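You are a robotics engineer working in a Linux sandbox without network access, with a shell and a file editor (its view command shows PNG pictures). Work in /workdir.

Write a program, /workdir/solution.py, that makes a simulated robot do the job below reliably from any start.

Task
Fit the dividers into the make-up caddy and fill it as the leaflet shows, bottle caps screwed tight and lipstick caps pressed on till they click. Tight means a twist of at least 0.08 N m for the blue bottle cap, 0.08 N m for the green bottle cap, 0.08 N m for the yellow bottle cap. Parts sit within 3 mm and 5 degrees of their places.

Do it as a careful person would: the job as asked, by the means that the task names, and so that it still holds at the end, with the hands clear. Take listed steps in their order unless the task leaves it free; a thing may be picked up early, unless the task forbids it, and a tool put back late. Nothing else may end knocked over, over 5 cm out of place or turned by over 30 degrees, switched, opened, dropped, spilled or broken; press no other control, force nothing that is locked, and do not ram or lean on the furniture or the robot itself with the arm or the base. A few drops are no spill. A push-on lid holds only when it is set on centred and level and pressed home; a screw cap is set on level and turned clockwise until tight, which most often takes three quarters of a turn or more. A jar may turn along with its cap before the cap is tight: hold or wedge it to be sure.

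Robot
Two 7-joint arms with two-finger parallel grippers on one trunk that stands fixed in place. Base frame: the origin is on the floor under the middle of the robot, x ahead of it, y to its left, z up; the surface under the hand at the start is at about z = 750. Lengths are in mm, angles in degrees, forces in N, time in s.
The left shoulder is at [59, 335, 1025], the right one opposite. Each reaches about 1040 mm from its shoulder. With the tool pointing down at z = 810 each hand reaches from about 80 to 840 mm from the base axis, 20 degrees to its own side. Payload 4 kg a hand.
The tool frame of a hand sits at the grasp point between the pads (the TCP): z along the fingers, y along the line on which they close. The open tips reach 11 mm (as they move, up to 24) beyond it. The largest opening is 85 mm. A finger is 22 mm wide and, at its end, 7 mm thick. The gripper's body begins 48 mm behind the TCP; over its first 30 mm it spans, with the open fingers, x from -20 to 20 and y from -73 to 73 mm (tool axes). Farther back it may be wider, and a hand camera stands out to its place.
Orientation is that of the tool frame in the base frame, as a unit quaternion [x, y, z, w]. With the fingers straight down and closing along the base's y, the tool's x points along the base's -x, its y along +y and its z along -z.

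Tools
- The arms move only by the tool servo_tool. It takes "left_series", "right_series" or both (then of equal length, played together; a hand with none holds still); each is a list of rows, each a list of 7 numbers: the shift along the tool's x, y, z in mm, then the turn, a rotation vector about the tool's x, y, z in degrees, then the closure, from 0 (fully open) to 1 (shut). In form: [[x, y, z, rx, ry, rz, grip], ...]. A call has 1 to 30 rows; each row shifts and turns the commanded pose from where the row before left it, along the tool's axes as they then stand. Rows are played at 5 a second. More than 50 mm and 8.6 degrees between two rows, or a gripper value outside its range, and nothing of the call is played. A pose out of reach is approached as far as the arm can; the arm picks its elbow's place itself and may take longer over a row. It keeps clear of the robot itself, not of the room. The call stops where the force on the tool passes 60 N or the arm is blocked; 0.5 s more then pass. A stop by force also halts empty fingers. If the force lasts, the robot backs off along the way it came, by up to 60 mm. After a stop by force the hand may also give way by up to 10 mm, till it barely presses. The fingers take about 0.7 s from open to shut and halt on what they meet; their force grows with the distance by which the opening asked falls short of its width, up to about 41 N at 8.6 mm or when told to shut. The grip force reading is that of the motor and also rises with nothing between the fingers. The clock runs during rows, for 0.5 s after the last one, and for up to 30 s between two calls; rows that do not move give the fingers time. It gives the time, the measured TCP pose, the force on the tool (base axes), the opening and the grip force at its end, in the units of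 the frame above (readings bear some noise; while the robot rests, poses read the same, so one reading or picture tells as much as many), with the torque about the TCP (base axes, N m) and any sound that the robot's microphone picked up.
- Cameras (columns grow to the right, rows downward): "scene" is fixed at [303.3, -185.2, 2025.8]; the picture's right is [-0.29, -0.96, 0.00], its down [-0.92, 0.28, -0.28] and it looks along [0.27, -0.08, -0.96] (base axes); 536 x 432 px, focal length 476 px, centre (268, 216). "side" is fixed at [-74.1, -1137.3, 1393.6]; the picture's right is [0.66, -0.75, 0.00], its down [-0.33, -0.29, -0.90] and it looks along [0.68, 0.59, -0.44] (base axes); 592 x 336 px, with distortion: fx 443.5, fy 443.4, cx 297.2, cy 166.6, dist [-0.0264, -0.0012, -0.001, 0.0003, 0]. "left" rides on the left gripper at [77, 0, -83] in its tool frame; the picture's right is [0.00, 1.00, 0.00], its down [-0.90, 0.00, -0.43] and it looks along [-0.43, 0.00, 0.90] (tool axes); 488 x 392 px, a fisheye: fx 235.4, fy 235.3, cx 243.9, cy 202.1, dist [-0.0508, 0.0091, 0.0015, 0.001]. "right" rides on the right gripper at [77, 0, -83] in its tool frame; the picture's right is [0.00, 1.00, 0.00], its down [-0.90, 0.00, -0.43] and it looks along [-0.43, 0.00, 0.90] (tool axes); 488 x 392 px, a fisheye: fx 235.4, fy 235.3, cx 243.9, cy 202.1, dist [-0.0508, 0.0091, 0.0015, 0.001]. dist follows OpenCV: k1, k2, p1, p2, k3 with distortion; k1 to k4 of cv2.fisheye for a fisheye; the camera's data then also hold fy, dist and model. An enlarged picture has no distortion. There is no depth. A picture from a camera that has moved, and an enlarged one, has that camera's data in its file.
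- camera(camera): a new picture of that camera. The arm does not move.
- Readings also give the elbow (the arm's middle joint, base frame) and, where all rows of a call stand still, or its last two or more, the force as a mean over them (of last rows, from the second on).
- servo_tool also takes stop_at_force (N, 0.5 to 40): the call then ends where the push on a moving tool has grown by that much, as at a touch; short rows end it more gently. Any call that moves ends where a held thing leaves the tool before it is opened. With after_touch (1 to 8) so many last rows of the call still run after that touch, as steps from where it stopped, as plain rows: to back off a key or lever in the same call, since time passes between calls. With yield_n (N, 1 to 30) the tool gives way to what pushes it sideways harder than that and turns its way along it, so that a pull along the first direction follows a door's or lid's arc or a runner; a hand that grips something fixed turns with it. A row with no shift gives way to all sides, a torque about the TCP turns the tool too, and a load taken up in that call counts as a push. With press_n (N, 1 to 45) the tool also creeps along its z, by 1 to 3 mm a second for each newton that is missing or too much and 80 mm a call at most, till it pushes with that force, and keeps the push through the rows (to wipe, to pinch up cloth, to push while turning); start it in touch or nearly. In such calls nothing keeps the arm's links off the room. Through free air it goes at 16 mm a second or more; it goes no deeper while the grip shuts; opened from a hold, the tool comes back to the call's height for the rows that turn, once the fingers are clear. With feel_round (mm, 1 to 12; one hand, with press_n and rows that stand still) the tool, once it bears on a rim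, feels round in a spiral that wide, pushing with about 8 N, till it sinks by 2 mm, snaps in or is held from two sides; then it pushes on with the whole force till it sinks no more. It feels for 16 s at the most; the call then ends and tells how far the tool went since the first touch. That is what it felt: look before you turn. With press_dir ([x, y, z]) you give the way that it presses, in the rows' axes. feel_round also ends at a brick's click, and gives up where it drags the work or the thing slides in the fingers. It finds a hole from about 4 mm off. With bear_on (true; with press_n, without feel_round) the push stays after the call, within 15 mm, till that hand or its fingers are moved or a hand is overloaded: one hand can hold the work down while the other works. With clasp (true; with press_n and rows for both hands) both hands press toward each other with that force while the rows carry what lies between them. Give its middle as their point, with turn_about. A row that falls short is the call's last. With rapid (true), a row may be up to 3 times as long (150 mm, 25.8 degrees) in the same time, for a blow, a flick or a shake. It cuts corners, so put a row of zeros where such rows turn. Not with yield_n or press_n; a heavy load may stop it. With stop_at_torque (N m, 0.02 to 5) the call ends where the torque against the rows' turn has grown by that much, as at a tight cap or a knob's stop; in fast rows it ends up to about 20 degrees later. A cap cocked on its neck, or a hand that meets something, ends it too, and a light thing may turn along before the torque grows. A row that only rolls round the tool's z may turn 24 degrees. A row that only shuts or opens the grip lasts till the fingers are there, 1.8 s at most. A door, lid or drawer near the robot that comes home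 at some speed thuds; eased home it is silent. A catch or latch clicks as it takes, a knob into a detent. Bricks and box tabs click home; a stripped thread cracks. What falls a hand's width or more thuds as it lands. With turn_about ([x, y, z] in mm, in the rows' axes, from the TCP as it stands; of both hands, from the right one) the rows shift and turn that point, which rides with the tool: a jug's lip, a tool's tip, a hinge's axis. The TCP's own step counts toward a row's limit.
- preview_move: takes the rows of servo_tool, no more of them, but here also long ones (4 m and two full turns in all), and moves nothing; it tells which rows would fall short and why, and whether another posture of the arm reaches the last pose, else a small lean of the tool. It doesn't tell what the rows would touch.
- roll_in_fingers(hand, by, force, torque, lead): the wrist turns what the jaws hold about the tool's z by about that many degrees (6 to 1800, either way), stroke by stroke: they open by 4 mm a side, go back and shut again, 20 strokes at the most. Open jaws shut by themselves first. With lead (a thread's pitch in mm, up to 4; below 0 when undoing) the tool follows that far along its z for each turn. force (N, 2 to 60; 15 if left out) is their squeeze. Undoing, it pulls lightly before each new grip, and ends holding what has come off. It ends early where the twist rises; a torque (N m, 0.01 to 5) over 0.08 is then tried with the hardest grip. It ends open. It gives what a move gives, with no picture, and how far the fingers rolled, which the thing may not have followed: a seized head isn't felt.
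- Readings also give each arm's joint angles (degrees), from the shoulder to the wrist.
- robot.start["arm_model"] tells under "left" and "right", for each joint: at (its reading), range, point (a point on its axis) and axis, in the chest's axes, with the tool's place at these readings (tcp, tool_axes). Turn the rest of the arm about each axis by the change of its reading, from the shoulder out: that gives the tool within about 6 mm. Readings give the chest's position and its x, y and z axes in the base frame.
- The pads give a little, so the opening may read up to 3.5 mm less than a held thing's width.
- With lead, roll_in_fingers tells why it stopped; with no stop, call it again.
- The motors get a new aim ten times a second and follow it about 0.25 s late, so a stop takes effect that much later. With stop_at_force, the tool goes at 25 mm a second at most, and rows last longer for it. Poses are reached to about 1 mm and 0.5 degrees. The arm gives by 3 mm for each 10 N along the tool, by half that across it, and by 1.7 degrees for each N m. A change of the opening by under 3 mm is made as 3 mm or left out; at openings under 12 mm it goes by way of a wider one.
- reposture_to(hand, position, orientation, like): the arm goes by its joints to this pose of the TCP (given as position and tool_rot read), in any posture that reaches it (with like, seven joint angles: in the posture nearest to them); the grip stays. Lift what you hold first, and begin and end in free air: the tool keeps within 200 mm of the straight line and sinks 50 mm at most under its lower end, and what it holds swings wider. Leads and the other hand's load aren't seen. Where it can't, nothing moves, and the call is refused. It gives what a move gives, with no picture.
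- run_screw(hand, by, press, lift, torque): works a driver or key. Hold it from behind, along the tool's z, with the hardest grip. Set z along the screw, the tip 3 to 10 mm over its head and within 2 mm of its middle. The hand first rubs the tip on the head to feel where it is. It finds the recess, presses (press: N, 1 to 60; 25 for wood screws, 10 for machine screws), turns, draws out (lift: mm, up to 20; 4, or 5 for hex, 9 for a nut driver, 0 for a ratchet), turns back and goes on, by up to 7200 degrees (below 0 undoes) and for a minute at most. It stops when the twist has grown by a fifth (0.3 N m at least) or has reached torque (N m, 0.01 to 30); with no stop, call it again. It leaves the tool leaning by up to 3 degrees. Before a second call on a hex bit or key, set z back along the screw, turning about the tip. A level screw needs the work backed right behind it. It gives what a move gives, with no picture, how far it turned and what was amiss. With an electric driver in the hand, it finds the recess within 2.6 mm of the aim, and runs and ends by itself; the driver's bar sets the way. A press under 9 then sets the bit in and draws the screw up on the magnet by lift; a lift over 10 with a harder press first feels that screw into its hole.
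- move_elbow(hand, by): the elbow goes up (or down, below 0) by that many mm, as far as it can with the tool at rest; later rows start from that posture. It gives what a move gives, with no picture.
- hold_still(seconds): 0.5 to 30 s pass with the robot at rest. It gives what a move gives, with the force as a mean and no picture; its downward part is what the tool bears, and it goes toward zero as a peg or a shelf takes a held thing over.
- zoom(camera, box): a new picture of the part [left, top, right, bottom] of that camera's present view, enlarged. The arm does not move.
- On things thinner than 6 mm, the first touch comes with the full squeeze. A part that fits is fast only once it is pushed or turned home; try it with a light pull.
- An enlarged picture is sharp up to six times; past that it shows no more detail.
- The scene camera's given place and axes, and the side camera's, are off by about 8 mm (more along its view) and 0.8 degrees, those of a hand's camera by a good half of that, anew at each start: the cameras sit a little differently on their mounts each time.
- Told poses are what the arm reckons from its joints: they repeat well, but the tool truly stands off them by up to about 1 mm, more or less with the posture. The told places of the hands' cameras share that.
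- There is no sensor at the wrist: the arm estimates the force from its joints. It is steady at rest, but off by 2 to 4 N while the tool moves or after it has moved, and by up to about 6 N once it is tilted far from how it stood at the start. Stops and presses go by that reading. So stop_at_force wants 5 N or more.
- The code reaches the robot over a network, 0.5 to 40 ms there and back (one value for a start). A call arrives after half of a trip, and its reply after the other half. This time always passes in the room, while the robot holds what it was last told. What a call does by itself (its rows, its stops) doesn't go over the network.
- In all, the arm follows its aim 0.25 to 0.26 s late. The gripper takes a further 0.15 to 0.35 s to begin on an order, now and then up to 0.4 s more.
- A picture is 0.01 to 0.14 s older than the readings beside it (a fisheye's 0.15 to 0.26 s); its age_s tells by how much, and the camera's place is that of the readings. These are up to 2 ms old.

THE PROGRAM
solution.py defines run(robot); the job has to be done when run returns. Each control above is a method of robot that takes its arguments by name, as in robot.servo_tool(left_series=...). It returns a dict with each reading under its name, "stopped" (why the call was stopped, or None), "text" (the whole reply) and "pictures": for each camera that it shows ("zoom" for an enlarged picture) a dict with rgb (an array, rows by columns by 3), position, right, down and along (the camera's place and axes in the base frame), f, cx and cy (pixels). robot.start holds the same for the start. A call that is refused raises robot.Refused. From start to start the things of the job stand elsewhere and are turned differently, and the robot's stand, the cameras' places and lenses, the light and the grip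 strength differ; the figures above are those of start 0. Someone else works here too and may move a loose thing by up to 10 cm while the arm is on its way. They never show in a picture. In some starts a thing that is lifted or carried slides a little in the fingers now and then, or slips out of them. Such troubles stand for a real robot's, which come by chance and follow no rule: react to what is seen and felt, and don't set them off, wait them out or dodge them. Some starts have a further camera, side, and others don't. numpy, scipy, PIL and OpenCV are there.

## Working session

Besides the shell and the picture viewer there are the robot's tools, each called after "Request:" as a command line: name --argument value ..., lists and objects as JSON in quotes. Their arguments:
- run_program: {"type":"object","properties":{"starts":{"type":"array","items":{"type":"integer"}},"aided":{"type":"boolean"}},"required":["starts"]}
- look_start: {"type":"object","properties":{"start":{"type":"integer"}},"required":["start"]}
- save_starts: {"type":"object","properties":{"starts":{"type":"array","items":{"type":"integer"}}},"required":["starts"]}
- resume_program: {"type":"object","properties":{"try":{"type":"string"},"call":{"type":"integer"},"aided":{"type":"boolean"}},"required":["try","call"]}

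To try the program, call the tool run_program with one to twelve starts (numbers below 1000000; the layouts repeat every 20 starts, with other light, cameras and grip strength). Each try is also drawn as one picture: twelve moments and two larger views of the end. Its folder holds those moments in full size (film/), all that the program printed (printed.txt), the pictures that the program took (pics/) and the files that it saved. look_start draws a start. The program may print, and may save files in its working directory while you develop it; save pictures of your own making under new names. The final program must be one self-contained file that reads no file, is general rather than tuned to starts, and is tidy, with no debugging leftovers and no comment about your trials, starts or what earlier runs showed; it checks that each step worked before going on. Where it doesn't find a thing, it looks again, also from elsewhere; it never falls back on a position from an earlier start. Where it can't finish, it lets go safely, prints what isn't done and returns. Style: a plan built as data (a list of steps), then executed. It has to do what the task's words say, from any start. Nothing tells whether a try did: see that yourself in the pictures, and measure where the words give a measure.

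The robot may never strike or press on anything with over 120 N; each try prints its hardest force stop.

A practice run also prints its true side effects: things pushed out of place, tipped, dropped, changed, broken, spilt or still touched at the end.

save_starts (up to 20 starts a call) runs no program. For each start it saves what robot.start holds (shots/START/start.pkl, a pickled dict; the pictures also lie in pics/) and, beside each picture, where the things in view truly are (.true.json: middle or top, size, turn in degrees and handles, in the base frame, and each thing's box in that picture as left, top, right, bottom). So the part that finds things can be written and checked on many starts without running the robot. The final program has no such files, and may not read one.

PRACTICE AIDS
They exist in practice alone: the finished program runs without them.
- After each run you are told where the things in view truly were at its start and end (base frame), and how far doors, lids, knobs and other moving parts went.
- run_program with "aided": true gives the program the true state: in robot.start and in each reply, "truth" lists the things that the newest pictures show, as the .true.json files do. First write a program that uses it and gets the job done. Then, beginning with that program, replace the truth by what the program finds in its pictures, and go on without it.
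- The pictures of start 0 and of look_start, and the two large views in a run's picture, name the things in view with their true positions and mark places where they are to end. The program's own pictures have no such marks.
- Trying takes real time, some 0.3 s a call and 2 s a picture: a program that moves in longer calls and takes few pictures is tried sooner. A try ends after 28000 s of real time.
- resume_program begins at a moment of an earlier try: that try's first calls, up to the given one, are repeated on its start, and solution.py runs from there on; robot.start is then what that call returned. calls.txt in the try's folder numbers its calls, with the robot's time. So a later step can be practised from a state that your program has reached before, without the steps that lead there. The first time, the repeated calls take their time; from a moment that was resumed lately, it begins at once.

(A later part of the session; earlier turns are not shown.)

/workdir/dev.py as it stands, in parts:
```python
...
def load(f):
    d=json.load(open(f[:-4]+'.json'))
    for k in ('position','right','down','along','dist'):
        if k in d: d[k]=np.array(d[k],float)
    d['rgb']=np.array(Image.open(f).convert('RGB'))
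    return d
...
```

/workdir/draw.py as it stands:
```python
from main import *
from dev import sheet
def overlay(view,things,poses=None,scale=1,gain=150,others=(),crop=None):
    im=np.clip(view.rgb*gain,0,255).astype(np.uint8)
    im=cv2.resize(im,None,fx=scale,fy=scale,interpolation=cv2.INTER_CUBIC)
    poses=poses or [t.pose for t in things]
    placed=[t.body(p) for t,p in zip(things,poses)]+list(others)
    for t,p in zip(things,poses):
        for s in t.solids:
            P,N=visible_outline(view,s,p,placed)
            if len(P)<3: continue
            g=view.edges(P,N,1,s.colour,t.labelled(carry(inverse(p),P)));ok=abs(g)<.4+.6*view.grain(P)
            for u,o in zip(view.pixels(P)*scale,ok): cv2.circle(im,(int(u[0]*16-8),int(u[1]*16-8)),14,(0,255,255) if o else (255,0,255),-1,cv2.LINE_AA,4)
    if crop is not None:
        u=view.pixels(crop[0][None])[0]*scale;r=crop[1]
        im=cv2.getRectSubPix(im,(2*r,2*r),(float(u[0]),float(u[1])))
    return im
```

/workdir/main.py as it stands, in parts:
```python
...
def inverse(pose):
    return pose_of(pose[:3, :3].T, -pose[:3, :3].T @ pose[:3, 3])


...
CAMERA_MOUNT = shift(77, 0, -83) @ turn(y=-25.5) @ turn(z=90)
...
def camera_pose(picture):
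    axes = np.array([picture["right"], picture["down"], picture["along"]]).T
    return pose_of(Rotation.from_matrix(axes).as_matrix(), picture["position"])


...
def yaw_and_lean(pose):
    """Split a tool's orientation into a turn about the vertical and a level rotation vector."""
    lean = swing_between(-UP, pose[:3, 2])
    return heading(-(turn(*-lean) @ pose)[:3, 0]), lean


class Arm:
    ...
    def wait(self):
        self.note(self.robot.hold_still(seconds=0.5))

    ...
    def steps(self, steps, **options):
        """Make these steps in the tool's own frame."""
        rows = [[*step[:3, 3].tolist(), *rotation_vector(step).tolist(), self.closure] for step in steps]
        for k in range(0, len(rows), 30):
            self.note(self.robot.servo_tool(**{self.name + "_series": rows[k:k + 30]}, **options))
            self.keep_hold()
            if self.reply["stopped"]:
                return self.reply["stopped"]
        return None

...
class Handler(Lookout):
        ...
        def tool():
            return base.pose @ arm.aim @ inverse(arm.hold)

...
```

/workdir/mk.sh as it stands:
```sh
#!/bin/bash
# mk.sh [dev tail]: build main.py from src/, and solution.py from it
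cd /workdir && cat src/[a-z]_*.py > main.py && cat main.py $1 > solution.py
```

```bash
cd /workdir; sed -n 330,669p src/f_job.py
```

```text
        arm, start, tool = transfer.arm, transfer.arm.pose, thing.pose @ transfer.grasp
        arm.feel(tool, 5, 10)
        if np.linalg.norm(arm.pose[:3, 3] - tool[:3, 3]) < 3.5:
            arm.grip(transfer.width - 9)
        if abs(arm.opening - transfer.width) > 3:
            arm.grip(transfer.opening)
            arm.move(start, 10)
            raise Fault(f"the {thing} is not between the fingers", thing)
        hold, planned = inverse(arm.pose) @ thing.pose, inverse(transfer.grasp)
        arm.hold = shift(hold[0, 3] - planned[0, 3], 0, hold[2, 3] - planned[2, 3]) @ planned
        arm.held, arm.width, arm.loose = thing, transfer.width, transfer.opening
        thing.base, thing.refuted, thing.steady, thing.checked = None, [], False, False

    def check_load(self, arm, limit=np.inf):
        """Measure how the load lies in the fingers: it may have slid down, and swung if it is held off its middle.
        Returns the score; or None, and nothing is noted, if it seems to have shifted by more than the limit."""
        thing, matches = arm.held, []
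        view = arm.look(carry(thing.pose, np.vstack([thing.corners, thing.corners - 12 * UP])), at_load=True)
        arm.keep_hold()
        pads, expected = arm.pose @ shift(z=fingertip(arm.opening) - PAD_INSET), arm.pose @ arm.hold
        lever = abs(np.cross(thing.centre - pads[:3, 3], UP) @ pads[:3, 1])
        spread = (0.7, 0.3, 1, 0.4, min(0.5 + lever / 6, 3), 0.4)
        for drops in ((0, 3.5, 7), (10.5, 14, 17.5, 21)):
            matches += [fit(Guess(thing, shift(z=-drop) @ expected, pads, spread), [view], self.bodies_near(thing),
                            (3, 1.5, 1, 0.7)) for drop in drops]
            match = max(matches, key=lambda match: match.score + 0.1 * (match is matches[0]))
            if match.score > 0.8:
                break
        if np.linalg.norm(carry(match.pose - expected, thing.corners), axis=1).max() > limit:
            return None
        arm.hold, thing.pose = inverse(arm.pose) @ match.pose, match.pose
        return match.score

    def make_sure_of_load(self, arm):
        """The same over the bare desk, where the load has to show plainly."""
        if self.check_load(arm) < 0.4:
            raise Fault(f"the {arm.held} has shifted in the fingers", arm.held)

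    def release(self, arm, base=None):
        thing = arm.held
        arm.let_go()
        thing.base, thing.checked = base, base is not None
        self.set_pose(thing, thing.pose)
        arm.rise()

    def put_down(self, arm, goal):
        thing = arm.held
        arm.travel(shift(z=28) @ goal @ inverse(arm.hold))
        self.make_sure_of_load(arm)
        arm.move(shift(z=20) @ goal @ inverse(arm.hold))
        self.lower(arm, goal @ inverse(arm.hold))
        self.release(arm)
        thing.pose = goal
        self.settle(thing)

    def lay_aside(self):
        """Let go of whatever is held on the free desk, however it may lie in the fingers."""
        for arm in self.arms:
            if thing := arm.held:
                spot = min(self.free_spots(thing), key=lambda spot: np.linalg.norm(spot[:3, 3] - arm.shoulder))
                tool = tool_pose(spot[:3, 3] + 20 * UP, 130 * arm.side)
                self.use(arm).travel(arm.raised(tool, arm.opening, (thing, arm.hold)))
                arm.feel(tool, 3, 7)
                self.release(arm)
                thing.pose = shift(z=DESK_Z - thing.lowest(thing.pose)) @ thing.pose
                self.settle(thing)

    def free_spots(self, thing):
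        spots = [np.array([WORK_X, y, DESK_Z]) for y in (170, -170, 230, -230)]
        return [shift(*spot) for spot in spots if all(t.gap(spot + 10 * UP) > 50 for t in self.others(thing))][:2]

    def bring_near(self, thing):
        """Put a thing on the free desk: standing if that can be done in one go, or else lying with its top
        away from the robot, ready to be stood up, or else as it is."""
        def turned(attitudes, yaws=range(0, 360, 30)):
            return [turn(z=yaw) @ attitude for attitude in attitudes for yaw in yaws]

        if "divider" in thing.kind:
            choices = [turned(turn(x=angle) for angle in angles) for angles in ((-90, 90), (-135, -45, 45, 135))]
        else:
            lying = [turn(y=90) @ turn(z=yaw) for yaw in MOVING_GRIPS[thing.kind][0].yaws]
            choices = [turned([np.eye(4)]), turned(lying, range(-60, 61, 30))]
        tries = [(MOVING_GRIPS, limit, attitudes) for limit in (45, 100) for attitudes in choices]
        for grips, limit, attitudes in tries + [(CRAMPED_GRIPS, 400, turned([np.eye(4), thing.levelled()]))]:
            goals = [spot @ thing.rested(attitude, 0) for spot in self.free_spots(thing) for attitude in attitudes]
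            transfer = self.plan(thing, grips, range(-180, 180, 10), goals, limit=limit,
                                 liking=lambda arm, tool: 3 * (tool[1, 3] * arm.side < 0))
            if transfer:
                break
        self.put_down(self.take(thing, transfer), transfer.goal)

    def hand_over(self, divider, first, goals):
        """Pick a flat divider up by its edges and pass it to the other hand, which takes it by its faces."""
        giver = self.take(divider, first)
        giver.travel(first.goal @ inverse(giver.hold))
        self.make_sure_of_load(giver)
        second = self.plan(divider, WORKING_GRIPS, [0], goals, arms=[arm for arm in self.arms if arm is not giver])
        if second is None:
            raise Fault(f"the {divider} cannot be passed on", divider)
        self.out.add(second.arm)
        second.arm.grip(second.opening)
        second.arm.travel(divider.pose @ second.grasp @ shift(z=-60))
        self.pinch(divider, second)
        giver.let_go()
        giver.move(giver.pose @ shift(z=-60), 15)
        return second

    def fetch(self, part, goals, leans, **options):
        """Have a part in a hand, held so that it can be put at one of the goals. Returns that transfer."""
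        meetings = [shift(430, y, 890) @ turn(x=lean) @ turn(z=yaw) @ shift(*-part.middle)
                    for y in (-140, 140) for lean in (-45, 45) for yaw in (0, 180)]
        for _ in range(4):
            if not part.checked:
                self.examine(part)
            if part.checked:
                if transfer := self.plan(part, WORKING_GRIPS, leans, goals, **options):
                    self.take(part, transfer)
                    return transfer
                if transfer := self.plan(part, PASSING_GRIPS, range(-30, 31, 10), meetings,
                                         liking=lambda arm, tool: 0 if tool[1, 2] * arm.side < 0 else np.inf):
                    return self.hand_over(part, transfer, goals)
            self.bring_near(part)
        raise Fault(f"there is no good grip on the {part}", part)

    def line_up(self, part, base, place, leans, rise, **options):
        """Hold a part straight above its place. Returns the arm and the tool's pose at that place."""
        if part.pose is None:
            raise Fault(f"the {part} is not to be seen", part)
        if not self.holder(part):
            transfer = self.fetch(part, alike(part, base.pose @ place), leans, **options)
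            transfer.arm.aim = inverse(base.pose) @ transfer.goal
        arm = self.holder(part)

        def tool():
            return base.pose @ arm.aim @ inverse(arm.hold)

        for last in (False, False, True):
            self.use(arm).travel(arm.raised(shift(*tool()[:2, 0] * -55) @ tool(), arm.opening, (part, arm.hold)))
            self.make_sure_of_load(arm)
            first = arm.look(carry(base.pose, base.corners))
            self.measure(base, [first])
            arm.travel(shift(z=rise) @ tool())
            if last or self.check_load(arm, limit=2) is not None:
                break
        self.measure(base, [arm.look(carry(base.pose, base.corners)), first], reaches=(3, 1.5, 1))
        arm.move(shift(z=rise - 4) @ tool(), within=0.8)
        return arm, tool()

    def lower(self, arm, goal):
        """Lower the load till it touches. Returns how far above the goal it has stopped."""
        if not arm.feel(shift(z=6) @ goal, 3, 10):
            arm.feel(shift(z=-4) @ goal, 1.5, 7)
        return arm.pose[2, 3] - goal[2, 3]


# ------------------------------------------------------------------ the steps

class Job(Handler):
    """The steps of the plan, each of which raises a Fault unless it has worked."""

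    def __init__(self, robot):
        super().__init__(robot)
        self.done = set()  # the parts whose steps are done

    def name(self, thing):
        return next(name for name, other in self.things.items() if other is thing)

    def take_stock(self, *_):
        """Find all things; one that is not seen now is looked for again when its turn comes."""
        self.find_all()

    def set_out(self, caddy, *_):
        """Bring the caddy to where both hands can work in it, and see which way round it is."""
        if caddy.pose is None:
            raise Fault("the caddy is not to be seen", caddy)
        goals = alike(caddy, shift(WORK_X, 0, DESK_Z) @ turn(z=90))
        if self.holder(caddy):
            self.put_down(self.holder(caddy), nearest_alike(caddy, goals[0]))
        elif not caddy.steady or misfit(caddy, goals[0]) > 5:
            transfer = self.plan(caddy, WORKING_GRIPS, LEANS + (24, -24), goals, limit=400)
            self.put_down(self.take(caddy, transfer), transfer.goal)
        if not self.orient(caddy):
            raise Fault("cannot tell which way round the caddy is", caddy)

    def slot_in(self, divider, caddy, place):
        if divider.pose is None:
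            divider.pose = caddy.pose @ place  # unseen elsewhere, it can only be there
        if self.holder(divider) or misfit(divider, caddy.pose @ place) > 1:
            arm, goal = self.line_up(divider, caddy, place, LEANS, 44)
            if self.lower(arm, goal) > 2:
                arm.press(14, feel_round=3)
                if self.lower(arm, goal) > 10:
                    raise Fault(f"the {divider} does not go in")
            self.release(arm, caddy)
        divider.base, divider.place = caddy, inverse(caddy.pose) @ divider.pose
        self.inspect(divider)
        if misfit(divider, caddy.pose @ place) > 0.8:
            raise Fault(f"the {divider} is not home")

    def stand_in(self, part, caddy, place):
        if part.pose is None:
            part.pose = caddy.pose @ place  # unseen elsewhere, it can only be there
        if self.holder(part) or part.tilt > 6 or misfit(part, caddy.pose @ place) > 6:
            arm, goal = self.line_up(part, caddy, place, LEANS[:3], 46)
            if self.lower(arm, goal) > 10:
                raise Fault(f"the {part} does not go in")
            self.release(arm, caddy)
        part.base, part.place = caddy, inverse(caddy.pose) @ part.pose
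        for allowed in (0.55, 0.6, 0.7, 0.8):
            self.inspect(part)
            if misfit(part, caddy.pose @ place) < allowed:
                return
            if part.tilt > 6:
                raise Fault(f"the {part} leans in its cell")
            self.nudge(part, nearest_alike(part, caddy.pose @ place))
        raise Fault(f"the {part} does not stay in its place")

    def nudge(self, part, goal):
        arm = self.take(part, self.plan(part, WORKING_GRIPS, LEANS[:3], [goal]), 2)
        arm.move(shift(z=4) @ goal @ inverse(arm.hold), within=0.8)
        arm.feel(shift(z=-3) @ goal @ inverse(arm.hold), 1.5, 6)
        self.release(arm, self.caddy)

    def close(self, base, cap):
        """From now on the two are one thing, which has to be set right in its cell again."""
        self.done = (self.done | {self.name(cap)}) - {self.name(base)}
        del self.things[self.name(cap)]
        base.become("closed " + base.kind)

    def set_on(self, cap, base, place, rise, **options):
        """Have a cap in the hand and resting on its base. Returns the arm and the tool's pose at the place."""
        if cap.base:
            arm = self.take(cap, self.plan(cap, WORKING_GRIPS, [0], [cap.pose], **options), 0)
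            return arm, shift(z=(base.pose @ place)[2, 3] - cap.pose[2, 3]) @ arm.pose
        arm, goal = self.line_up(cap, base, place, [0], rise, **options)
        arm.clicked = False
        if self.lower(arm, goal) > 5:
            arm.press(10, feel_round=3)
        if arm.pose[2, 3] - goal[2, 3] > 5:
            raise Fault(f"the {cap} does not go on")
        return arm, goal

    def screw_on(self, cap, bottle, place):
        arm, _ = self.set_on(cap, bottle, place, 20, liking=lambda arm, tool: (150 - arm.twist(tool)) / 60)
        arm.let_go()
        cap.base = bottle
        self.set_pose(cap, cap.pose)
        spot = carry(cap.pose, WORKING_GRIPS[cap.kind][0].spot) + UP * (fingertip(26) - PAD_INSET - 2)
        surplus = 0
        for _ in range(20):
            tool = tool_pose(spot, yaw_and_lean(arm.pose)[0])
            if arm.twist(tool) < (-115 if surplus > 0.1 else -55):
                arm.travel(tool_pose(spot, heading(spot - arm.shoulder) + 180 + 150))
            else:
                arm.move(tool)
            surplus = max(surplus + self.tighten(arm, min(100, 160 + arm.twist(arm.pose))) - TIGHT, 0)
            if surplus > SURPLUS:
                self.close(bottle, cap)
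                return arm.rise()
        raise Fault(f"the {cap} does not get tight")

    @staticmethod
    def tighten(arm, angle):
        """Turn a cap by one stroke, pressing the caddy down. Returns the twist that it bears at the end,
        which is what the reading drops by as the fingers open."""
        arm.grip(0)
        if arm.roll(angle, 8, press_n=12, stop_at_torque=0.25):
            arm.press(12)
            arm.roll(10, 5, press_n=12)
        loaded = arm.torque
        arm.grip(arm.opening + 8)
        free = arm.torque
        arm.steps([shift(z=-6)])
        return loaded - (free + arm.torque) / 2

    def press_on(self, cap, lipstick, place):
        arm, _ = self.set_on(cap, lipstick, place, 40)
        for force in (12, 20, 28):
            if not arm.clicked:
                arm.press(force)
        if not arm.clicked:
            raise Fault(f"the {cap} does not click")
        arm.let_go()
        self.close(lipstick, cap)
        arm.rise()

    def look_over(self, _, caddy, *__):
        """Make sure that the later work has left all bottles and lipsticks in their places."""
        steps = [step for step in PLAN if step.action == "stand_in"]
        for row in (steps[:3], steps[3:]):
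            self.inspect(*(self.things[step.part] for step in row))
        astray = {step.part for step in steps if misfit(self.things[step.part], caddy.pose @ step.place) > 0.8}
        if astray:
            self.done -= astray
            raise Fault("out of place: " + ", ".join(astray))

    def perform(self, step):
        getattr(self, step.action)(self.things.get(step.part), self.things.get(step.base), step.place)
        self.done.add(step.part)

    def recover(self, step, faults):
        """Get the hands clear after the last of a step's faults, and find what has gone missing."""
        for arm in self.out:
            arm.wait()
            arm.keep_hold()
            arm.rise()
        thing, repeats = getattr(faults[-1], "missing", None), sum(str(f) == str(faults[-1]) for f in faults[:-1])
        if (thing and self.holder(thing)) or (thing is None and repeats):
            self.lay_aside()
        if thing is None:
            return
        if thing is not self.caddy:
            self.done.discard(self.name(thing))
        if thing.base and (self.name(thing) != step.part or not repeats):
            thing = self.caddy
        thing.base = None
        self.find_again(thing, everywhere=repeats > 1)


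def run(robot):
    job, faults, stuck = Job(robot), {step.part: [] for step in PLAN}, False
    step = PLAN[0]
    while (left := [other for other in PLAN if other.part not in job.done]) and len(faults[step.part]) < TRIES:
        step = step if stuck else left[0]
        try:
            if stuck:
                job.recover(step, faults[step.part])
            else:
                job.perform(step)
            stuck = False
        except (Fault, robot.Refused) as fault:
            print(f"{step.part}: {fault}")
            faults[step.part].append(fault)
            stuck = True
    for ending in (job.lay_aside, job.park):
        try:
            ending()
        except (Fault, robot.Refused) as fault:
            print(fault)
    print("Not done: " + ", ".join(step.part for step in left) if left else "The caddy is filled.")
```

```bash
cd /workdir; ls runs/037_start127 runs/037_start101; ls runs/037_start127/film; sed -n 1,400p runs/037_start127/calls.txt | awk '{print}' | tail -130 | cut -c1-100 | paste - - - | column -t | head -60; cat rp.py | head -40
```

```text
runs/037_start101:
calls.txt
film
film.png
pics
printed.txt
solution.py

runs/037_start127:
calls.txt
film
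film.png
pics
printed.txt
solution.py
00_0s.png
01_29s.png
02_47s.png
03_98s.png
04_125s.png
05_148s.png
06_189s.png
07_225s.png
08_282s.png
09_355s.png
10_418s.png
11_508s.png
"""views from the pictures of a clean run"""
from draw import *
import dev,glob
np.set_printoptions(precision=1,suppress=True)
class Rec:
    def __init__(s,run):
        s.D=glob.glob(f'runs/{run}*')[0]+'/pics/';fs=sorted(glob.glob(s.D+'0[01]?_zoom.png'))
        s.cal={h:calibrate(dev.load(f)) for h,f in zip('LR',fs)};print([(c[0].score) for c in s.cal.values()])
    def view(s,n,h,opening=None):
        p=dev.load(glob.glob(s.D+f'{n:03d}_*.png')[0]);tool=camera_pose(p)@inverse(CAMERA_MOUNT);m,white=s.cal[h]
        return View(p,tool@m.pose,white,[(hand_solids(opening)[:-1],tool)] if opening else [])
def aim(vs):
    A=np.zeros((3,3));b=np.zeros(3)
    for v in vs:
        d=v.pose[:3,:3]@unit(np.array([(v.rgb.shape[1]/2-v.lens['cx'])/v.lens['f'],(v.rgb.shape[0]/2-v.lens['cy'])/v.lens['f'],1]));P=np.eye(3)-np.outer(d,d);A+=P;b+=P@v.eye
    return np.linalg.solve(A,b)
def say(t,m,*a): print(*a,round(m.score,2),carry(m.pose,t.middle),'tilt',round(angle_between(m.pose[:3,2],UP),1),'yaw',round(heading(m.pose[:,0])))bash: column: command not found
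```

```bash
cd /workdir; cat runs/037_start127/calls.txt | awk '{printf "%s:%s:%s ", $1,$2,$4}' | sed 's/servo_tool/S/g; s/hold_still/h/g; s/camera/C/g; s/zoom/Z/g' | fold -w 220
```

```text
1:4.0:S 2:8.5:S 3:9.5:h 4:9.6:Z 5:12.8:S 6:15.9:S 7:16.9:h 8:16.9:Z 9:21.1:S 10:22.1:h 11:22.1:C 12:23.8:S 13:24.9:h 14:24.9:C 15:28.6:S 16:32.3:S 17:33.3:h 18:33.3:C 19:35.0:S 20:36.0:h 21:36.0:C 22:41.0:S 23:42.0:h 24:
42.0:C 25:43.9:S 26:44.9:h 27:44.9:C 28:47.2:S 29:50.3:S 30:51.3:h 31:51.3:C 32:53.2:S 33:54.2:h 34:54.2:C 35:86.5:S 36:88.0:S 37:91.3:S 38:92.3:h 39:92.4:Z 40:93.3:S 41:95.2:S 42:96.4:S 43:97.9:S 44:102.9:S 45:104.0:h 4
6:104.0:Z 47:105.0:S 48:106.5:S 49:108.8:S 50:109.9:S 51:112.0:S 52:113.9:S 53:114.9:h 54:114.9:Z 55:118.3:S 56:119.3:h 57:119.3:Z 58:120.1:S 59:124.1:S 60:125.1:h 61:125.1:Z 62:126.0:S 63:127.7:S 64:129.0:S 65:130.8:S 6
6:131.8:h 67:133.3:S 68:136.2:S 69:137.9:S 70:138.9:h 71:138.9:C 72:141.5:S 73:142.5:h 74:142.5:C 75:144.5:S 76:145.5:h 77:145.6:C 78:148.2:S 79:149.2:h 80:149.2:Z 81:151.7:S 82:152.7:h 83:152.8:Z 84:154.8:S 85:155.8:h 8
6:155.8:Z 87:158.7:S 88:159.7:h 89:159.7:Z 90:161.2:S 91:162.2:h 92:162.2:Z 93:166.8:S 94:167.8:h 95:167.8:Z 96:171.5:S 97:176.1:S 98:177.2:h 99:177.2:Z 100:178.1:S 101:179.8:S 102:181.1:S 103:182.6:S 104:189.0:S 105:189
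.9:S 106:190.9:h 107:190.9:Z 108:191.9:S 109:193.4:S 110:195.3:S 111:196.6:S 112:199.1:S 113:201.8:S 114:202.8:h 115:202.8:Z 116:205.4:S 117:206.4:h 118:206.4:Z 119:208.1:S 120:209.1:h 121:209.1:Z 122:211.2:S 123:212.2:h
 124:212.2:Z 125:213.6:S 126:219.6:S 127:221.2:S 128:222.2:h 129:225.1:S 130:230.8:S 131:231.8:h 132:231.8:Z 133:233.5:S 134:235.2:S 135:236.3:S 136:237.8:S 137:243.3:S 138:244.3:h 139:244.4:Z 140:246.0:S 141:249.1:S 142
:252.2:S 143:253.5:S 144:254.6:S 145:256.3:S 146:261.4:S 147:265.6:S 148:266.6:h 149:266.6:Z 150:266.7:Z 151:267.5:S 152:268.5:h 153:269.4:S 154:270.3:S 155:271.3:h 156:271.3:Z 157:271.4:Z 158:272.1:S 159:273.2:h 160:274
.1:S 161:275.8:S 162:282.3:S 163:284.6:S 164:285.7:S 165:287.8:S 166:290.9:S 167:291.9:h 168:291.9:Z 169:295.7:S 170:296.7:h 171:296.7:Z 172:297.7:S 173:299.4:S 174:300.7:S 175:302.2:S 176:306.3:S 177:307.3:h 178:308.2:S
 179:311.1:S 180:317.7:S 181:319.9:S 182:321.1:S 183:323.2:S 184:326.3:S 185:327.3:h 186:327.3:Z 187:331.2:S 188:332.2:h 189:332.2:Z 190:333.1:S 191:334.8:S 192:335.9:S 193:337.4:S 194:340.3:S 195:341.3:h 196:341.3:Z 197
:341.4:Z 198:342.2:S 199:343.2:h 200:344.1:S 201:345.8:S 202:352.3:S 203:354.8:S 204:356.1:S 205:358.2:S 206:361.4:S 207:362.4:h 208:362.4:Z 209:366.2:S 210:367.2:h 211:367.2:Z 212:368.2:S 213:369.9:S 214:371.0:S 215:372
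.5:S 216:375.4:S 217:376.4:h 218:376.4:Z 219:376.5:Z 220:377.4:S 221:378.4:h 222:379.3:S 223:381.0:S 224:387.5:S 225:390.0:S 226:391.1:S 227:393.2:S 228:396.4:S 229:397.4:h 230:397.4:Z 231:401.3:S 232:402.3:h 233:402.3:Z
 234:403.2:S 235:404.9:S 236:406.2:S 237:407.7:S 238:410.6:S 239:411.6:h 240:411.6:Z 241:411.7:Z 242:416.8:S 243:417.8:h 244:418.7:S 245:420.6:S 246:427.2:S 247:429.9:S 248:431.0:S 249:433.1:S 250:436.3:S 251:437.4:h 252
:437.4:Z 253:441.2:S 254:442.2:h 255:442.2:Z 256:443.2:S 257:444.9:S 258:446.2:S 259:447.7:S 260:450.6:S 261:451.6:h 262:451.6:Z 263:451.7:Z 264:453.1:S 265:454.1:h 266:455.0:S 267:456.8:S 268:463.3:S 269:465.5:S 270:466
.6:S 271:468.7:S 272:472.0:S 273:473.0:h 274:473.0:Z 275:476.9:S 276:477.9:h 277:477.9:Z 278:478.9:S 279:480.6:S 280:481.7:S 281:483.2:S 282:489.3:S 283:490.3:h 284:490.3:Z 285:490.4:Z 286:492.7:S 287:493.7:h 288:493.7:Z
 289:493.8:Z 290:494.8:S 291:497.7:S 292:499.7:S 293:500.6:S 294:502.5:S 295:503.9:S 296:508.2:S 
```

View /workdir/runs/037_start127/film.png

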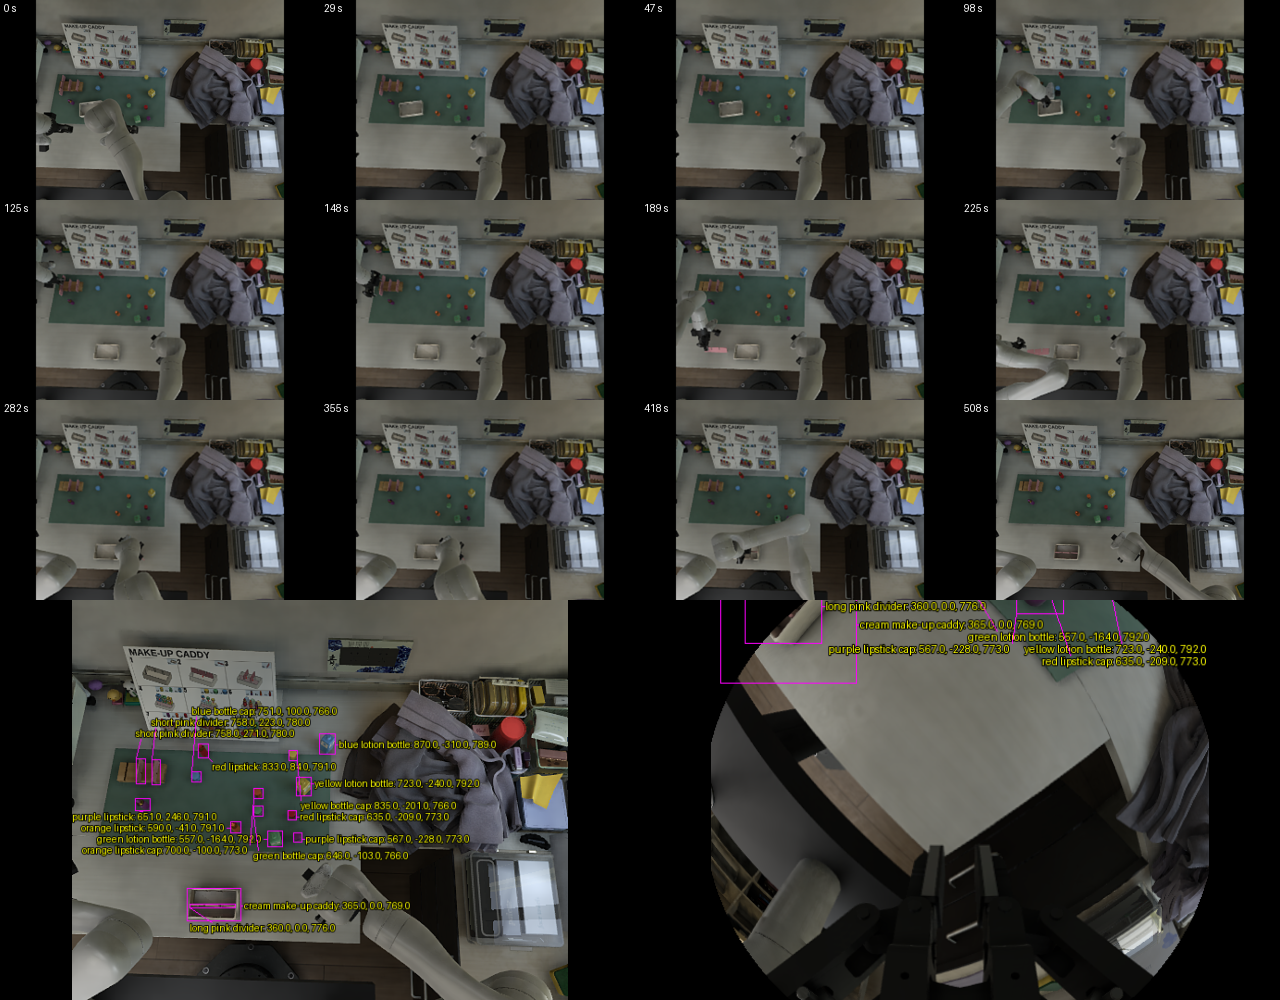

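```bash
cd /workdir; cat mkr.py | head -80; python3 mkr.py -u 'first short divider'; wc -l solution.py
```

```text
"""mkr.py [RUN 'part'] [-u 'until part'] [-x extra.py]: dev build, resuming at a step"""
import sys,pickle,glob,base64,zlib,subprocess
a=sys.argv[1:];extra=''
def opt(k):
    if k in a:
        i=a.index(k);v=a[i+1];del a[i:i+2];return v
u,x,o,at=opt('-u'),opt('-x'),opt('-o'),opt('-at')
if u: extra+=f'\nUNTIL = {u!r}\n'
if o: extra+=f'\nONLY = {o.split(",")!r}\n'
if a:
    d=glob.glob(f'runs/{a[0]}*/ckpt.pkl')[0];b=pickle.load(open(d,'rb'))[at or a[1]]
    extra+=f'\nRESUME = ({a[1]!r}, {base64.b64encode(zlib.compress(b)).decode()!r})\n'
    print(d.split('/')[1],'call',pickle.loads(b)['call'])
if x: extra+=open(x).read()
subprocess.run(['./mk.sh','tail.py']);open('solution.py','a').write(extra)
1839 solution.py
```

Request:
run_program --starts '[127]'

```text
start 127: the program ran to its end; ended at 171 s after 95 calls; force stops 0; side effects: none; picture: runs/038_start127/film.png
truly, at the start (base frame, mm): cream make-up caddy middle [613.0, 119.0, 775.0], turned -80.0 degrees; long pink divider middle [758.0, 319.0, 780.0], turned -90.0 degrees; short pink divider middle [758.0, 271.0, 780.0], turned -90.0 degrees; short pink divider middle [758.0, 223.0, 780.0], turned -90.0 degrees; red lipstick middle [833.0, 84.0, 791.0], turned -136.0 degrees; orange lipstick middle [590.0, -41.0, 791.0], turned 157.0 degrees; purple lipstick middle [651.0, 246.0, 791.0], turned -100.0 degrees; blue lotion bottle middle [870.0, -310.0, 789.0], turned 53.0 degrees; green lotion bottle middle [557.0, -164.0, 792.0], turned -73.0 degrees; yellow lotion bottle middle [723.0, -240.0, 792.0], turned 49.0 degrees; red lipstick cap middle [635.0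, -209.0, 773.0], turned 104.0 degrees; orange lipstick cap middle [700.0, -100.0, 773.0], turned -134.0 degrees; purple lipstick cap middle [567.0, -228.0, 773.0], turned -133.0 degrees; blue bottle cap middle [751.0, 100.0, 766.0], turned -57.0 degrees; green bottle cap middle [646.0, -103.0, 766.0], turned 99.0 degrees; yellow bottle cap middle [835.0, -201.0, 766.0], turned -63.0 degrees
truly, at the end (base frame, mm): cream make-up caddy middle [364.0, 1.0, 769.0], turned -90.0 degrees; long pink divider middle [359.0, 2.0, 776.0], turned 180.0 degrees; short pink divider middle [758.0, 271.0, 780.0], turned -90.0 degrees; short pink divider middle [758.0, 223.0, 780.0], turned -90.0 degrees; red lipstick middle [833.0, 84.0, 791.0], turned -136.0 degrees; orange lipstick middle [590.0, -41.0, 791.0], turned 157.0 degrees; purple lipstick middle [651.0, 246.0, 791.0], turned -100.0 degrees; blue lotion bottle middle [870.0, -310.0, 789.0], turned 53.0 degrees; green lotion bottle middle [557.0, -164.0, 792.0], turned -73.0 degrees; yellow lotion bottle middle [723.0, -240.0, 792.0], turned 49.0 degrees; red lipstick cap middle [635.0, -209.0, 773.0], turned 104.0 degrees; orange lipstick cap middle [700.0, -100.0, 773.0], turned -134.0 degrees; purple lipstick cap middle [567.0, -228.0, 773.0], turned -133.0 degrees; blue bottle cap middle [751.0, 100.0, 766.0], turned -57.0 degrees; green bottle cap middle [646.0, -103.0, 766.0], turned 99.0 degrees; yellow bottle cap middle [835.0, -201.0, 766.0], turned -63.0 degrees
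```

```bash
cd /workdir; cat > solution.py <<'E'
def run(robot):
    s = robot.start
    print(s.get("text"))
E
ls runs/037_start127/pics | grep png | tr '\n' ' '; python3 - <<'E'
import sys; sys.path.insert(0,'.')
from draw import *
import dev,glob
np.set_printoptions(precision=1,suppress=True)
for f in sorted(glob.glob('runs/037_start127/pics/*.png')):
    n=int(f.split('/')[-1][:3])
    if n<20: continue
    p=dev.load(f); tool=camera_pose(p)@inverse(CAMERA_MOUNT)
    y,l=yaw_and_lean(tool)
    print(f.split('/')[-1],tool[:3,3],round(y,1),l)
E
```

```text
000_left.png 000_right.png 000_scene.png 000_side.png 005_zoom.png 010_zoom.png 014_right.png 017_right.png 022_left.png 026_left.png 030_left.png 033_left.png 038_right.png 042_right.png 049_zoom.png 058_zoom.png 067_zoom.png 071_zoom.png 076_zoom.png 088_left.png 091_left.png 094_left.png 098_zoom.png 101_zoom.png 104_zoom.png 108_zoom.png 111_zoom.png 115_zoom.png 120_zoom.png 129_zoom.png 138_zoom.png 141_zoom.png 144_zoom.png 148_zoom.png 157_zoom.png 165_zoom.png 177_zoom.png 178_zoom.png 184_zoom.png 185_zoom.png 197_zoom.png 200_zoom.png 217_zoom.png 220_zoom.png 228_zoom.png 229_zoom.png 241_zoom.png 244_zoom.png 252_zoom.png 253_zoom.png 265_zoom.png 268_zoom.png 275_zoom.png 276_zoom.png 288_zoom.png 292_zoom.png 299_zoom.png 300_zoom.png 312_zoom.png 315_zoom.png 323_zoom.png 324_zoom.png 327_zoom.png 328_zoom.png 022_left.png [482.2 209.6 958.5] 30.0 [ 10.2 -17.    0. ]
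026_left.png [480.7  39.8 959.8] 30.2 [  9.8 -17.4   0. ]
030_left.png [654.3 103.  960. ] 179.8 [ -0.1 -15.    0. ]
033_left.png [653.4 283.8 960.5] 179.8 [ -0.1 -14.9   0. ]
038_right.png [650.8 -54.5 961.8] -179.8 [  0.2 -14.9   0. ]
042_right.png [ 652.2 -236.   960.6] -179.9 [ -0. -15.   0.]
049_zoom.png [653.2 125.3 828.7] 100.0 [-0.1 -0.1  0. ]
058_zoom.png [405.2   0.3 818.7] 90.1 [-0.1  0.2  0. ]
067_zoom.png [357.6  67.2 874.4] 100.1 [-14.4  -2.7   0. ]
071_zoom.png [728.9 272.4 883.8] 99.9 [14.4  2.7 -0. ]
076_zoom.png [757.3 317.2 833.4] 179.6 [-0.2 -8.2  0. ]
088_left.png [708.8 320.5 873.6] -120.3 [-0.2 -0.1  0. ]
091_left.png [686.1 256.6 862.9] -139.6 [ 19.7 -22.8   0. ]
094_left.png [784.7 259.9 863.1] -140.0 [  9.6 -11.5   0. ]
098_zoom.png [715.4 306.  860.4] -100.4 [-0.1 -0.1  0. ]
101_zoom.png [698.1 247.4 863.5] -120.1 [ 26.  -14.8   0. ]
104_zoom.png [781.6 256.2 862.5] -139.8 [  9.3 -11.7   0. ]
108_zoom.png [746.8 179.6 863.8] -119.8 [ 39.1 -22.5   0. ]
111_zoom.png [808.3 207.3 862.6] -120.2 [ 39.1 -22.6   0. ]
115_zoom.png [560.6 430.2 864.3] 160.2 [-15.4 -42.2   0. ]
120_zoom.png [707.4 322.1 826.1] 179.9 [ 0.1  0.  -0. ]
129_zoom.png [383.5 222.2 810.3] 89.8 [ 0.3 45.  -0. ]
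138_zoom.png [338.  256.4 874.3] 80.2 [-29.6   5.2   0. ]
141_zoom.png [357.9 184.4 874.4] 60.1 [ 0.1 -0.2  0. ]
144_zoom.png [456.7 188.6 874.1] 59.7 [-13.1   7.6   0. ]
148_zoom.png [385.  232.1 875.2] 59.8 [-12.8   7.8   0. ]
157_zoom.png [366.3 122.1 798.5] 96.5 [-0.2  0.2  0. ]
165_zoom.png [ 384.6 -124.5  905.2] 0.5 [-45.   -0.1   0. ]
177_zoom.png [360.5 -55.4 904.8] -90.3 [-0.3  0.1  0. ]
178_zoom.png [360.5 -55.4 904.8] -90.3 [-0.3  0.1  0. ]
184_zoom.png [360.2 -55.1 904.5] -90.7 [ 0.   0.1 -0. ]
185_zoom.png [360.2 -55.1 904.5] -90.7 [ 0.   0.1 -0. ]
197_zoom.png [ 315.  -151.3  876.2] -60.1 [-12.8  -7.7   0. ]
200_zoom.png [ 364.6 -168.8  821.2] -130.0 [-0.2  0.1  0. ]
217_zoom.png [ 315.1 -151.5  876. ] -59.8 [-13.   -7.8   0. ]
220_zoom.png [ 365.4 -169.3  821.2] -130.1 [ 0.  0. -0.]
228_zoom.png [359.9 -53.9 903.9] -90.8 [ 0.   0.3 -0. ]
229_zoom.png [359.9 -53.9 903.9] -90.8 [ 0.   0.3 -0. ]
241_zoom.png [ 316.5 -151.6  876. ] -59.9 [-13.2  -7.5   0. ]
244_zoom.png [ 366.4 -169.7  820.8] -130.0 [-0.1  0.1  0. ]
252_zoom.png [360.5 -54.2 903.9] -90.7 [-0.1  0.1  0. ]
253_zoom.png [360.5 -54.2 903.9] -90.7 [-0.1  0.1  0. ]
265_zoom.png [ 316.9 -150.8  876.3] -60.1 [-12.9  -7.1   0. ]
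268_zoom.png [ 365.2 -168.2  821.1] -129.6 [-0.1 -0.2  0. ]
275_zoom.png [360.2 -55.3 904.5] -90.6 [ 0.1 -0.   0. ]
276_zoom.png [360.2 -55.3 904.5] -90.6 [ 0.1 -0.   0. ]
288_zoom.png [ 315.1 -150.5  876.1] -60.1 [-13.3  -7.2   0. ]
292_zoom.png [ 364.4 -169.8  821.4] -129.1 [-0.3  0.1  0. ]
299_zoom.png [360.1 -54.2 902.7] -90.7 [-0.   0.1  0. ]
300_zoom.png [360.1 -54.2 902.7] -90.7 [-0.   0.1  0. ]
312_zoom.png [ 315.9 -151.3  876. ] -59.8 [-12.9  -7.5   0. ]
315_zoom.png [ 368.5 -165.9  823.2] -129.9 [-12.4  10.3   0. ]
323_zoom.png [358.   46.2 904.4] 89.8 [16.2 -0.2  0. ]
324_zoom.png [358.   46.2 904.4] 89.8 [16.2 -0.2  0. ]
327_zoom.png [358.9  -4.9 849.5] 89.3 [15.3 -0.6  0. ]
328_zoom.png [358.9  -4.9 849.5] 89.3 [15.3 -0.6  0. ]
```

Request:
resume_program --try "037_start127" --call 151

```text
start 127: the program ran to its end; ended at 267 s after 0 calls; force stops 0; side effects: caddy long is still touched; picture: runs/039_start127/film.png
truly, at the start (base frame, mm): cream make-up caddy middle [613.0, 119.0, 775.0], turned -80.0 degrees; long pink divider middle [758.0, 319.0, 780.0], turned -90.0 degrees; short pink divider middle [758.0, 271.0, 780.0], turned -90.0 degrees; short pink divider middle [758.0, 223.0, 780.0], turned -90.0 degrees; red lipstick middle [833.0, 84.0, 791.0], turned -136.0 degrees; orange lipstick middle [590.0, -41.0, 791.0], turned 157.0 degrees; purple lipstick middle [651.0, 246.0, 791.0], turned -100.0 degrees; blue lotion bottle middle [870.0, -310.0, 789.0], turned 53.0 degrees; green lotion bottle middle [557.0, -164.0, 792.0], turned -73.0 degrees; yellow lotion bottle middle [723.0, -240.0, 792.0], turned 49.0 degrees; red lipstick cap middle [635.0, -209.0, 773.0], turned 104.0 degrees; orange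 lipstick cap middle [700.0, -100.0, 773.0], turned -134.0 degrees; purple lipstick cap middle [567.0, -228.0, 773.0], turned -133.0 degrees; blue bottle cap middle [751.0, 100.0, 766.0], turned -57.0 degrees; green bottle cap middle [646.0, -103.0, 766.0], turned 99.0 degrees; yellow bottle cap middle [835.0, -201.0, 766.0], turned -63.0 degrees
truly, at the end (base frame, mm): cream make-up caddy middle [366.0, 0.0, 769.0], turned -90.0 degrees; long pink divider middle [361.0, -33.0, 879.0], turned -180.0 degrees; short pink divider middle [758.0, 271.0, 780.0], turned -90.0 degrees; short pink divider middle [758.0, 223.0, 780.0], turned -90.0 degrees; red lipstick middle [833.0, 84.0, 791.0], turned -136.0 degrees; orange lipstick middle [590.0, -41.0, 791.0], turned 157.0 degrees; purple lipstick middle [651.0, 246.0, 791.0], turned -100.0 degrees; blue lotion bottle middle [870.0, -310.0, 789.0], turned 53.0 degrees; green lotion bottle middle [557.0, -164.0, 792.0], turned -73.0 degrees; yellow lotion bottle middle [723.0, -240.0, 792.0], turned 49.0 degrees; red lipstick cap middle [635.0, -209.0, 773.0], turned 104.0 degrees; orange lipstick cap middle [700.0, -100.0, 773.0], turned -134.0 degrees; purple lipstick cap middle [567.0, -228.0, 773.0], turned -133.0 degrees; blue bottle cap middle [751.0, 100.0, 766.0], turned -57.0 degrees; green bottle cap middle [646.0, -103.0, 766.0], turned 99.0 degrees; yellow bottle cap middle [835.0, -201.0, 766.0], turned -63.0 degrees
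time: 267.5
left_position: [371.2, 339.4, 929.1]
left_tool_rot: [0.906, -0.424, 0.002, 0.001]
left_ft_force: [2.0, -0.9, 0.4]
left_moment: [0.07, 0.24, -0.09]
left_grip_width: 48.0
left_grasp_force: 0.0
left_joint angles: [56.1, 56.8, 112.1, 121.9, 128.9, -88.9, -57.8]
left_elbow: [269.9, 43.1, 1250.0]
right_position: [360.8, -34.8, 903.8]
right_tool_rot: [0.709, 0.705, -0.001, -0.001]
right_ft_force: [-1.0, -0.5, -0.1]
right_moment: [0.07, -0.02, -0.06]
right_grip_width: 4.0
right_grasp_force: 32.1
right_joint angles: [36.3, 25.2, -11.1, 103.3, 5.9, 52.1, 39.7]
right_elbow: [206.9, -229.0, 1406.0]
right hand out of reach, approached as far as the arm can: row 1 (row 1: the arm would meet the other arm; short by 8.0 mm and 0.0 degrees)
right joints allow a turn about the tool's z of: [250.0, -190.0]
chest position: [-0.1, 0.1, 1024.8]
chest axes: [[1.0, 0.0, 0.0], [0.0, 1.0, 0.0], [0.0, 0.0, 1.0]]
```

Request:
resume_program --try "037_start127" --call 127

```text
start 127: the program ran to its end; ended at 221 s after 0 calls; force stops 0; side effects: none; picture: runs/040_start127/film.png
truly, at the start (base frame, mm): cream make-up caddy middle [613.0, 119.0, 775.0], turned -80.0 degrees; long pink divider middle [758.0, 319.0, 780.0], turned -90.0 degrees; short pink divider middle [758.0, 271.0, 780.0], turned -90.0 degrees; short pink divider middle [758.0, 223.0, 780.0], turned -90.0 degrees; red lipstick middle [833.0, 84.0, 791.0], turned -136.0 degrees; orange lipstick middle [590.0, -41.0, 791.0], turned 157.0 degrees; purple lipstick middle [651.0, 246.0, 791.0], turned -100.0 degrees; blue lotion bottle middle [870.0, -310.0, 789.0], turned 53.0 degrees; green lotion bottle middle [557.0, -164.0, 792.0], turned -73.0 degrees; yellow lotion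 bottle middle [723.0, -240.0, 792.0], turned 49.0 degrees; red lipstick cap middle [635.0, -209.0, 773.0], turned 104.0 degrees; orange lipstick cap middle [700.0, -100.0, 773.0], turned -134.0 degrees; purple lipstick cap middle [567.0, -228.0, 773.0], turned -133.0 degrees; blue bottle cap middle [751.0, 100.0, 766.0], turned -57.0 degrees; green bottle cap middle [646.0, -103.0, 766.0], turned 99.0 degrees; yellow bottle cap middle [835.0, -201.0, 766.0], turned -63.0 degrees
truly, at the end (base frame, mm): cream make-up caddy middle [366.0, 0.0, 769.0], turned -90.0 degrees; long pink divider middle [359.0, 172.0, 752.0], turned -174.0 degrees; short pink divider middle [758.0, 271.0, 780.0], turned -90.0 degrees; short pink divider middle [758.0, 223.0, 780.0], turned -90.0 degrees; red lipstick middle [833.0, 84.0, 791.0], turned -136.0 degrees; orange lipstick middle [590.0, -41.0, 791.0], turned 157.0 degrees; purple lipstick middle [651.0, 246.0, 791.0], turned -100.0 degrees; blue lotion bottle middle [870.0, -310.0, 789.0], turned 53.0 degrees; green lotion bottle middle [557.0, -164.0, 792.0], turned -73.0 degrees; yellow lotion bottle middle [723.0, -240.0, 792.0], turned 49.0 degrees; red lipstick cap middle [635.0, -209.0, 773.0], turned 104.0 degrees; orange lipstick cap middle [700.0, -100.0, 773.0], turned -134.0 degrees; purple lipstick cap middle [567.0, -228.0, 773.0], turned -133.0 degrees; blue bottle cap middle [751.0, 100.0, 766.0], turned -57.0 degrees; green bottle cap middle [646.0, -103.0, 766.0], turned 99.0 degrees; yellow bottle cap middle [835.0, -201.0, 766.0], turned -63.0 degrees
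time: 221.2
left_position: [354.5, 221.9, 798.8]
left_tool_rot: [0.837, 0.547, -0.016, 0.011]
left_ft_force: [0.1, 1.6, -0.3]
left_moment: [-0.27, 0.04, 0.1]
left_grip_width: 48.0
left_grasp_force: 0.0
left_joint angles: [63.3, 95.5, 119.3, 131.5, 106.2, -117.5, -175.9]
left_elbow: [260.9, -36.9, 979.0]
right_position: [369.8, -339.1, 929.8]
right_tool_rot: [0.907, 0.422, 0.003, 0.0]
right_ft_force: [0.3, 0.7, -0.9]
right_moment: [-0.18, 0.27, -0.01]
right_grip_width: 85.2
right_grasp_force: 0.0
right_joint angles: [-4.4, 9.2, -2.7, 120.5, 0.4, 50.0, 51.5]
right_elbow: [125.9, -341.0, 1440.0]
left joints allow a turn about the tool's z of: [360.0, 0.0]
chest position: [-0.1, 0.1, 1024.8]
chest axes: [[1.0, 0.0, 0.0], [0.0, 1.0, 0.0], [0.0, 0.0, 1.0]]
```

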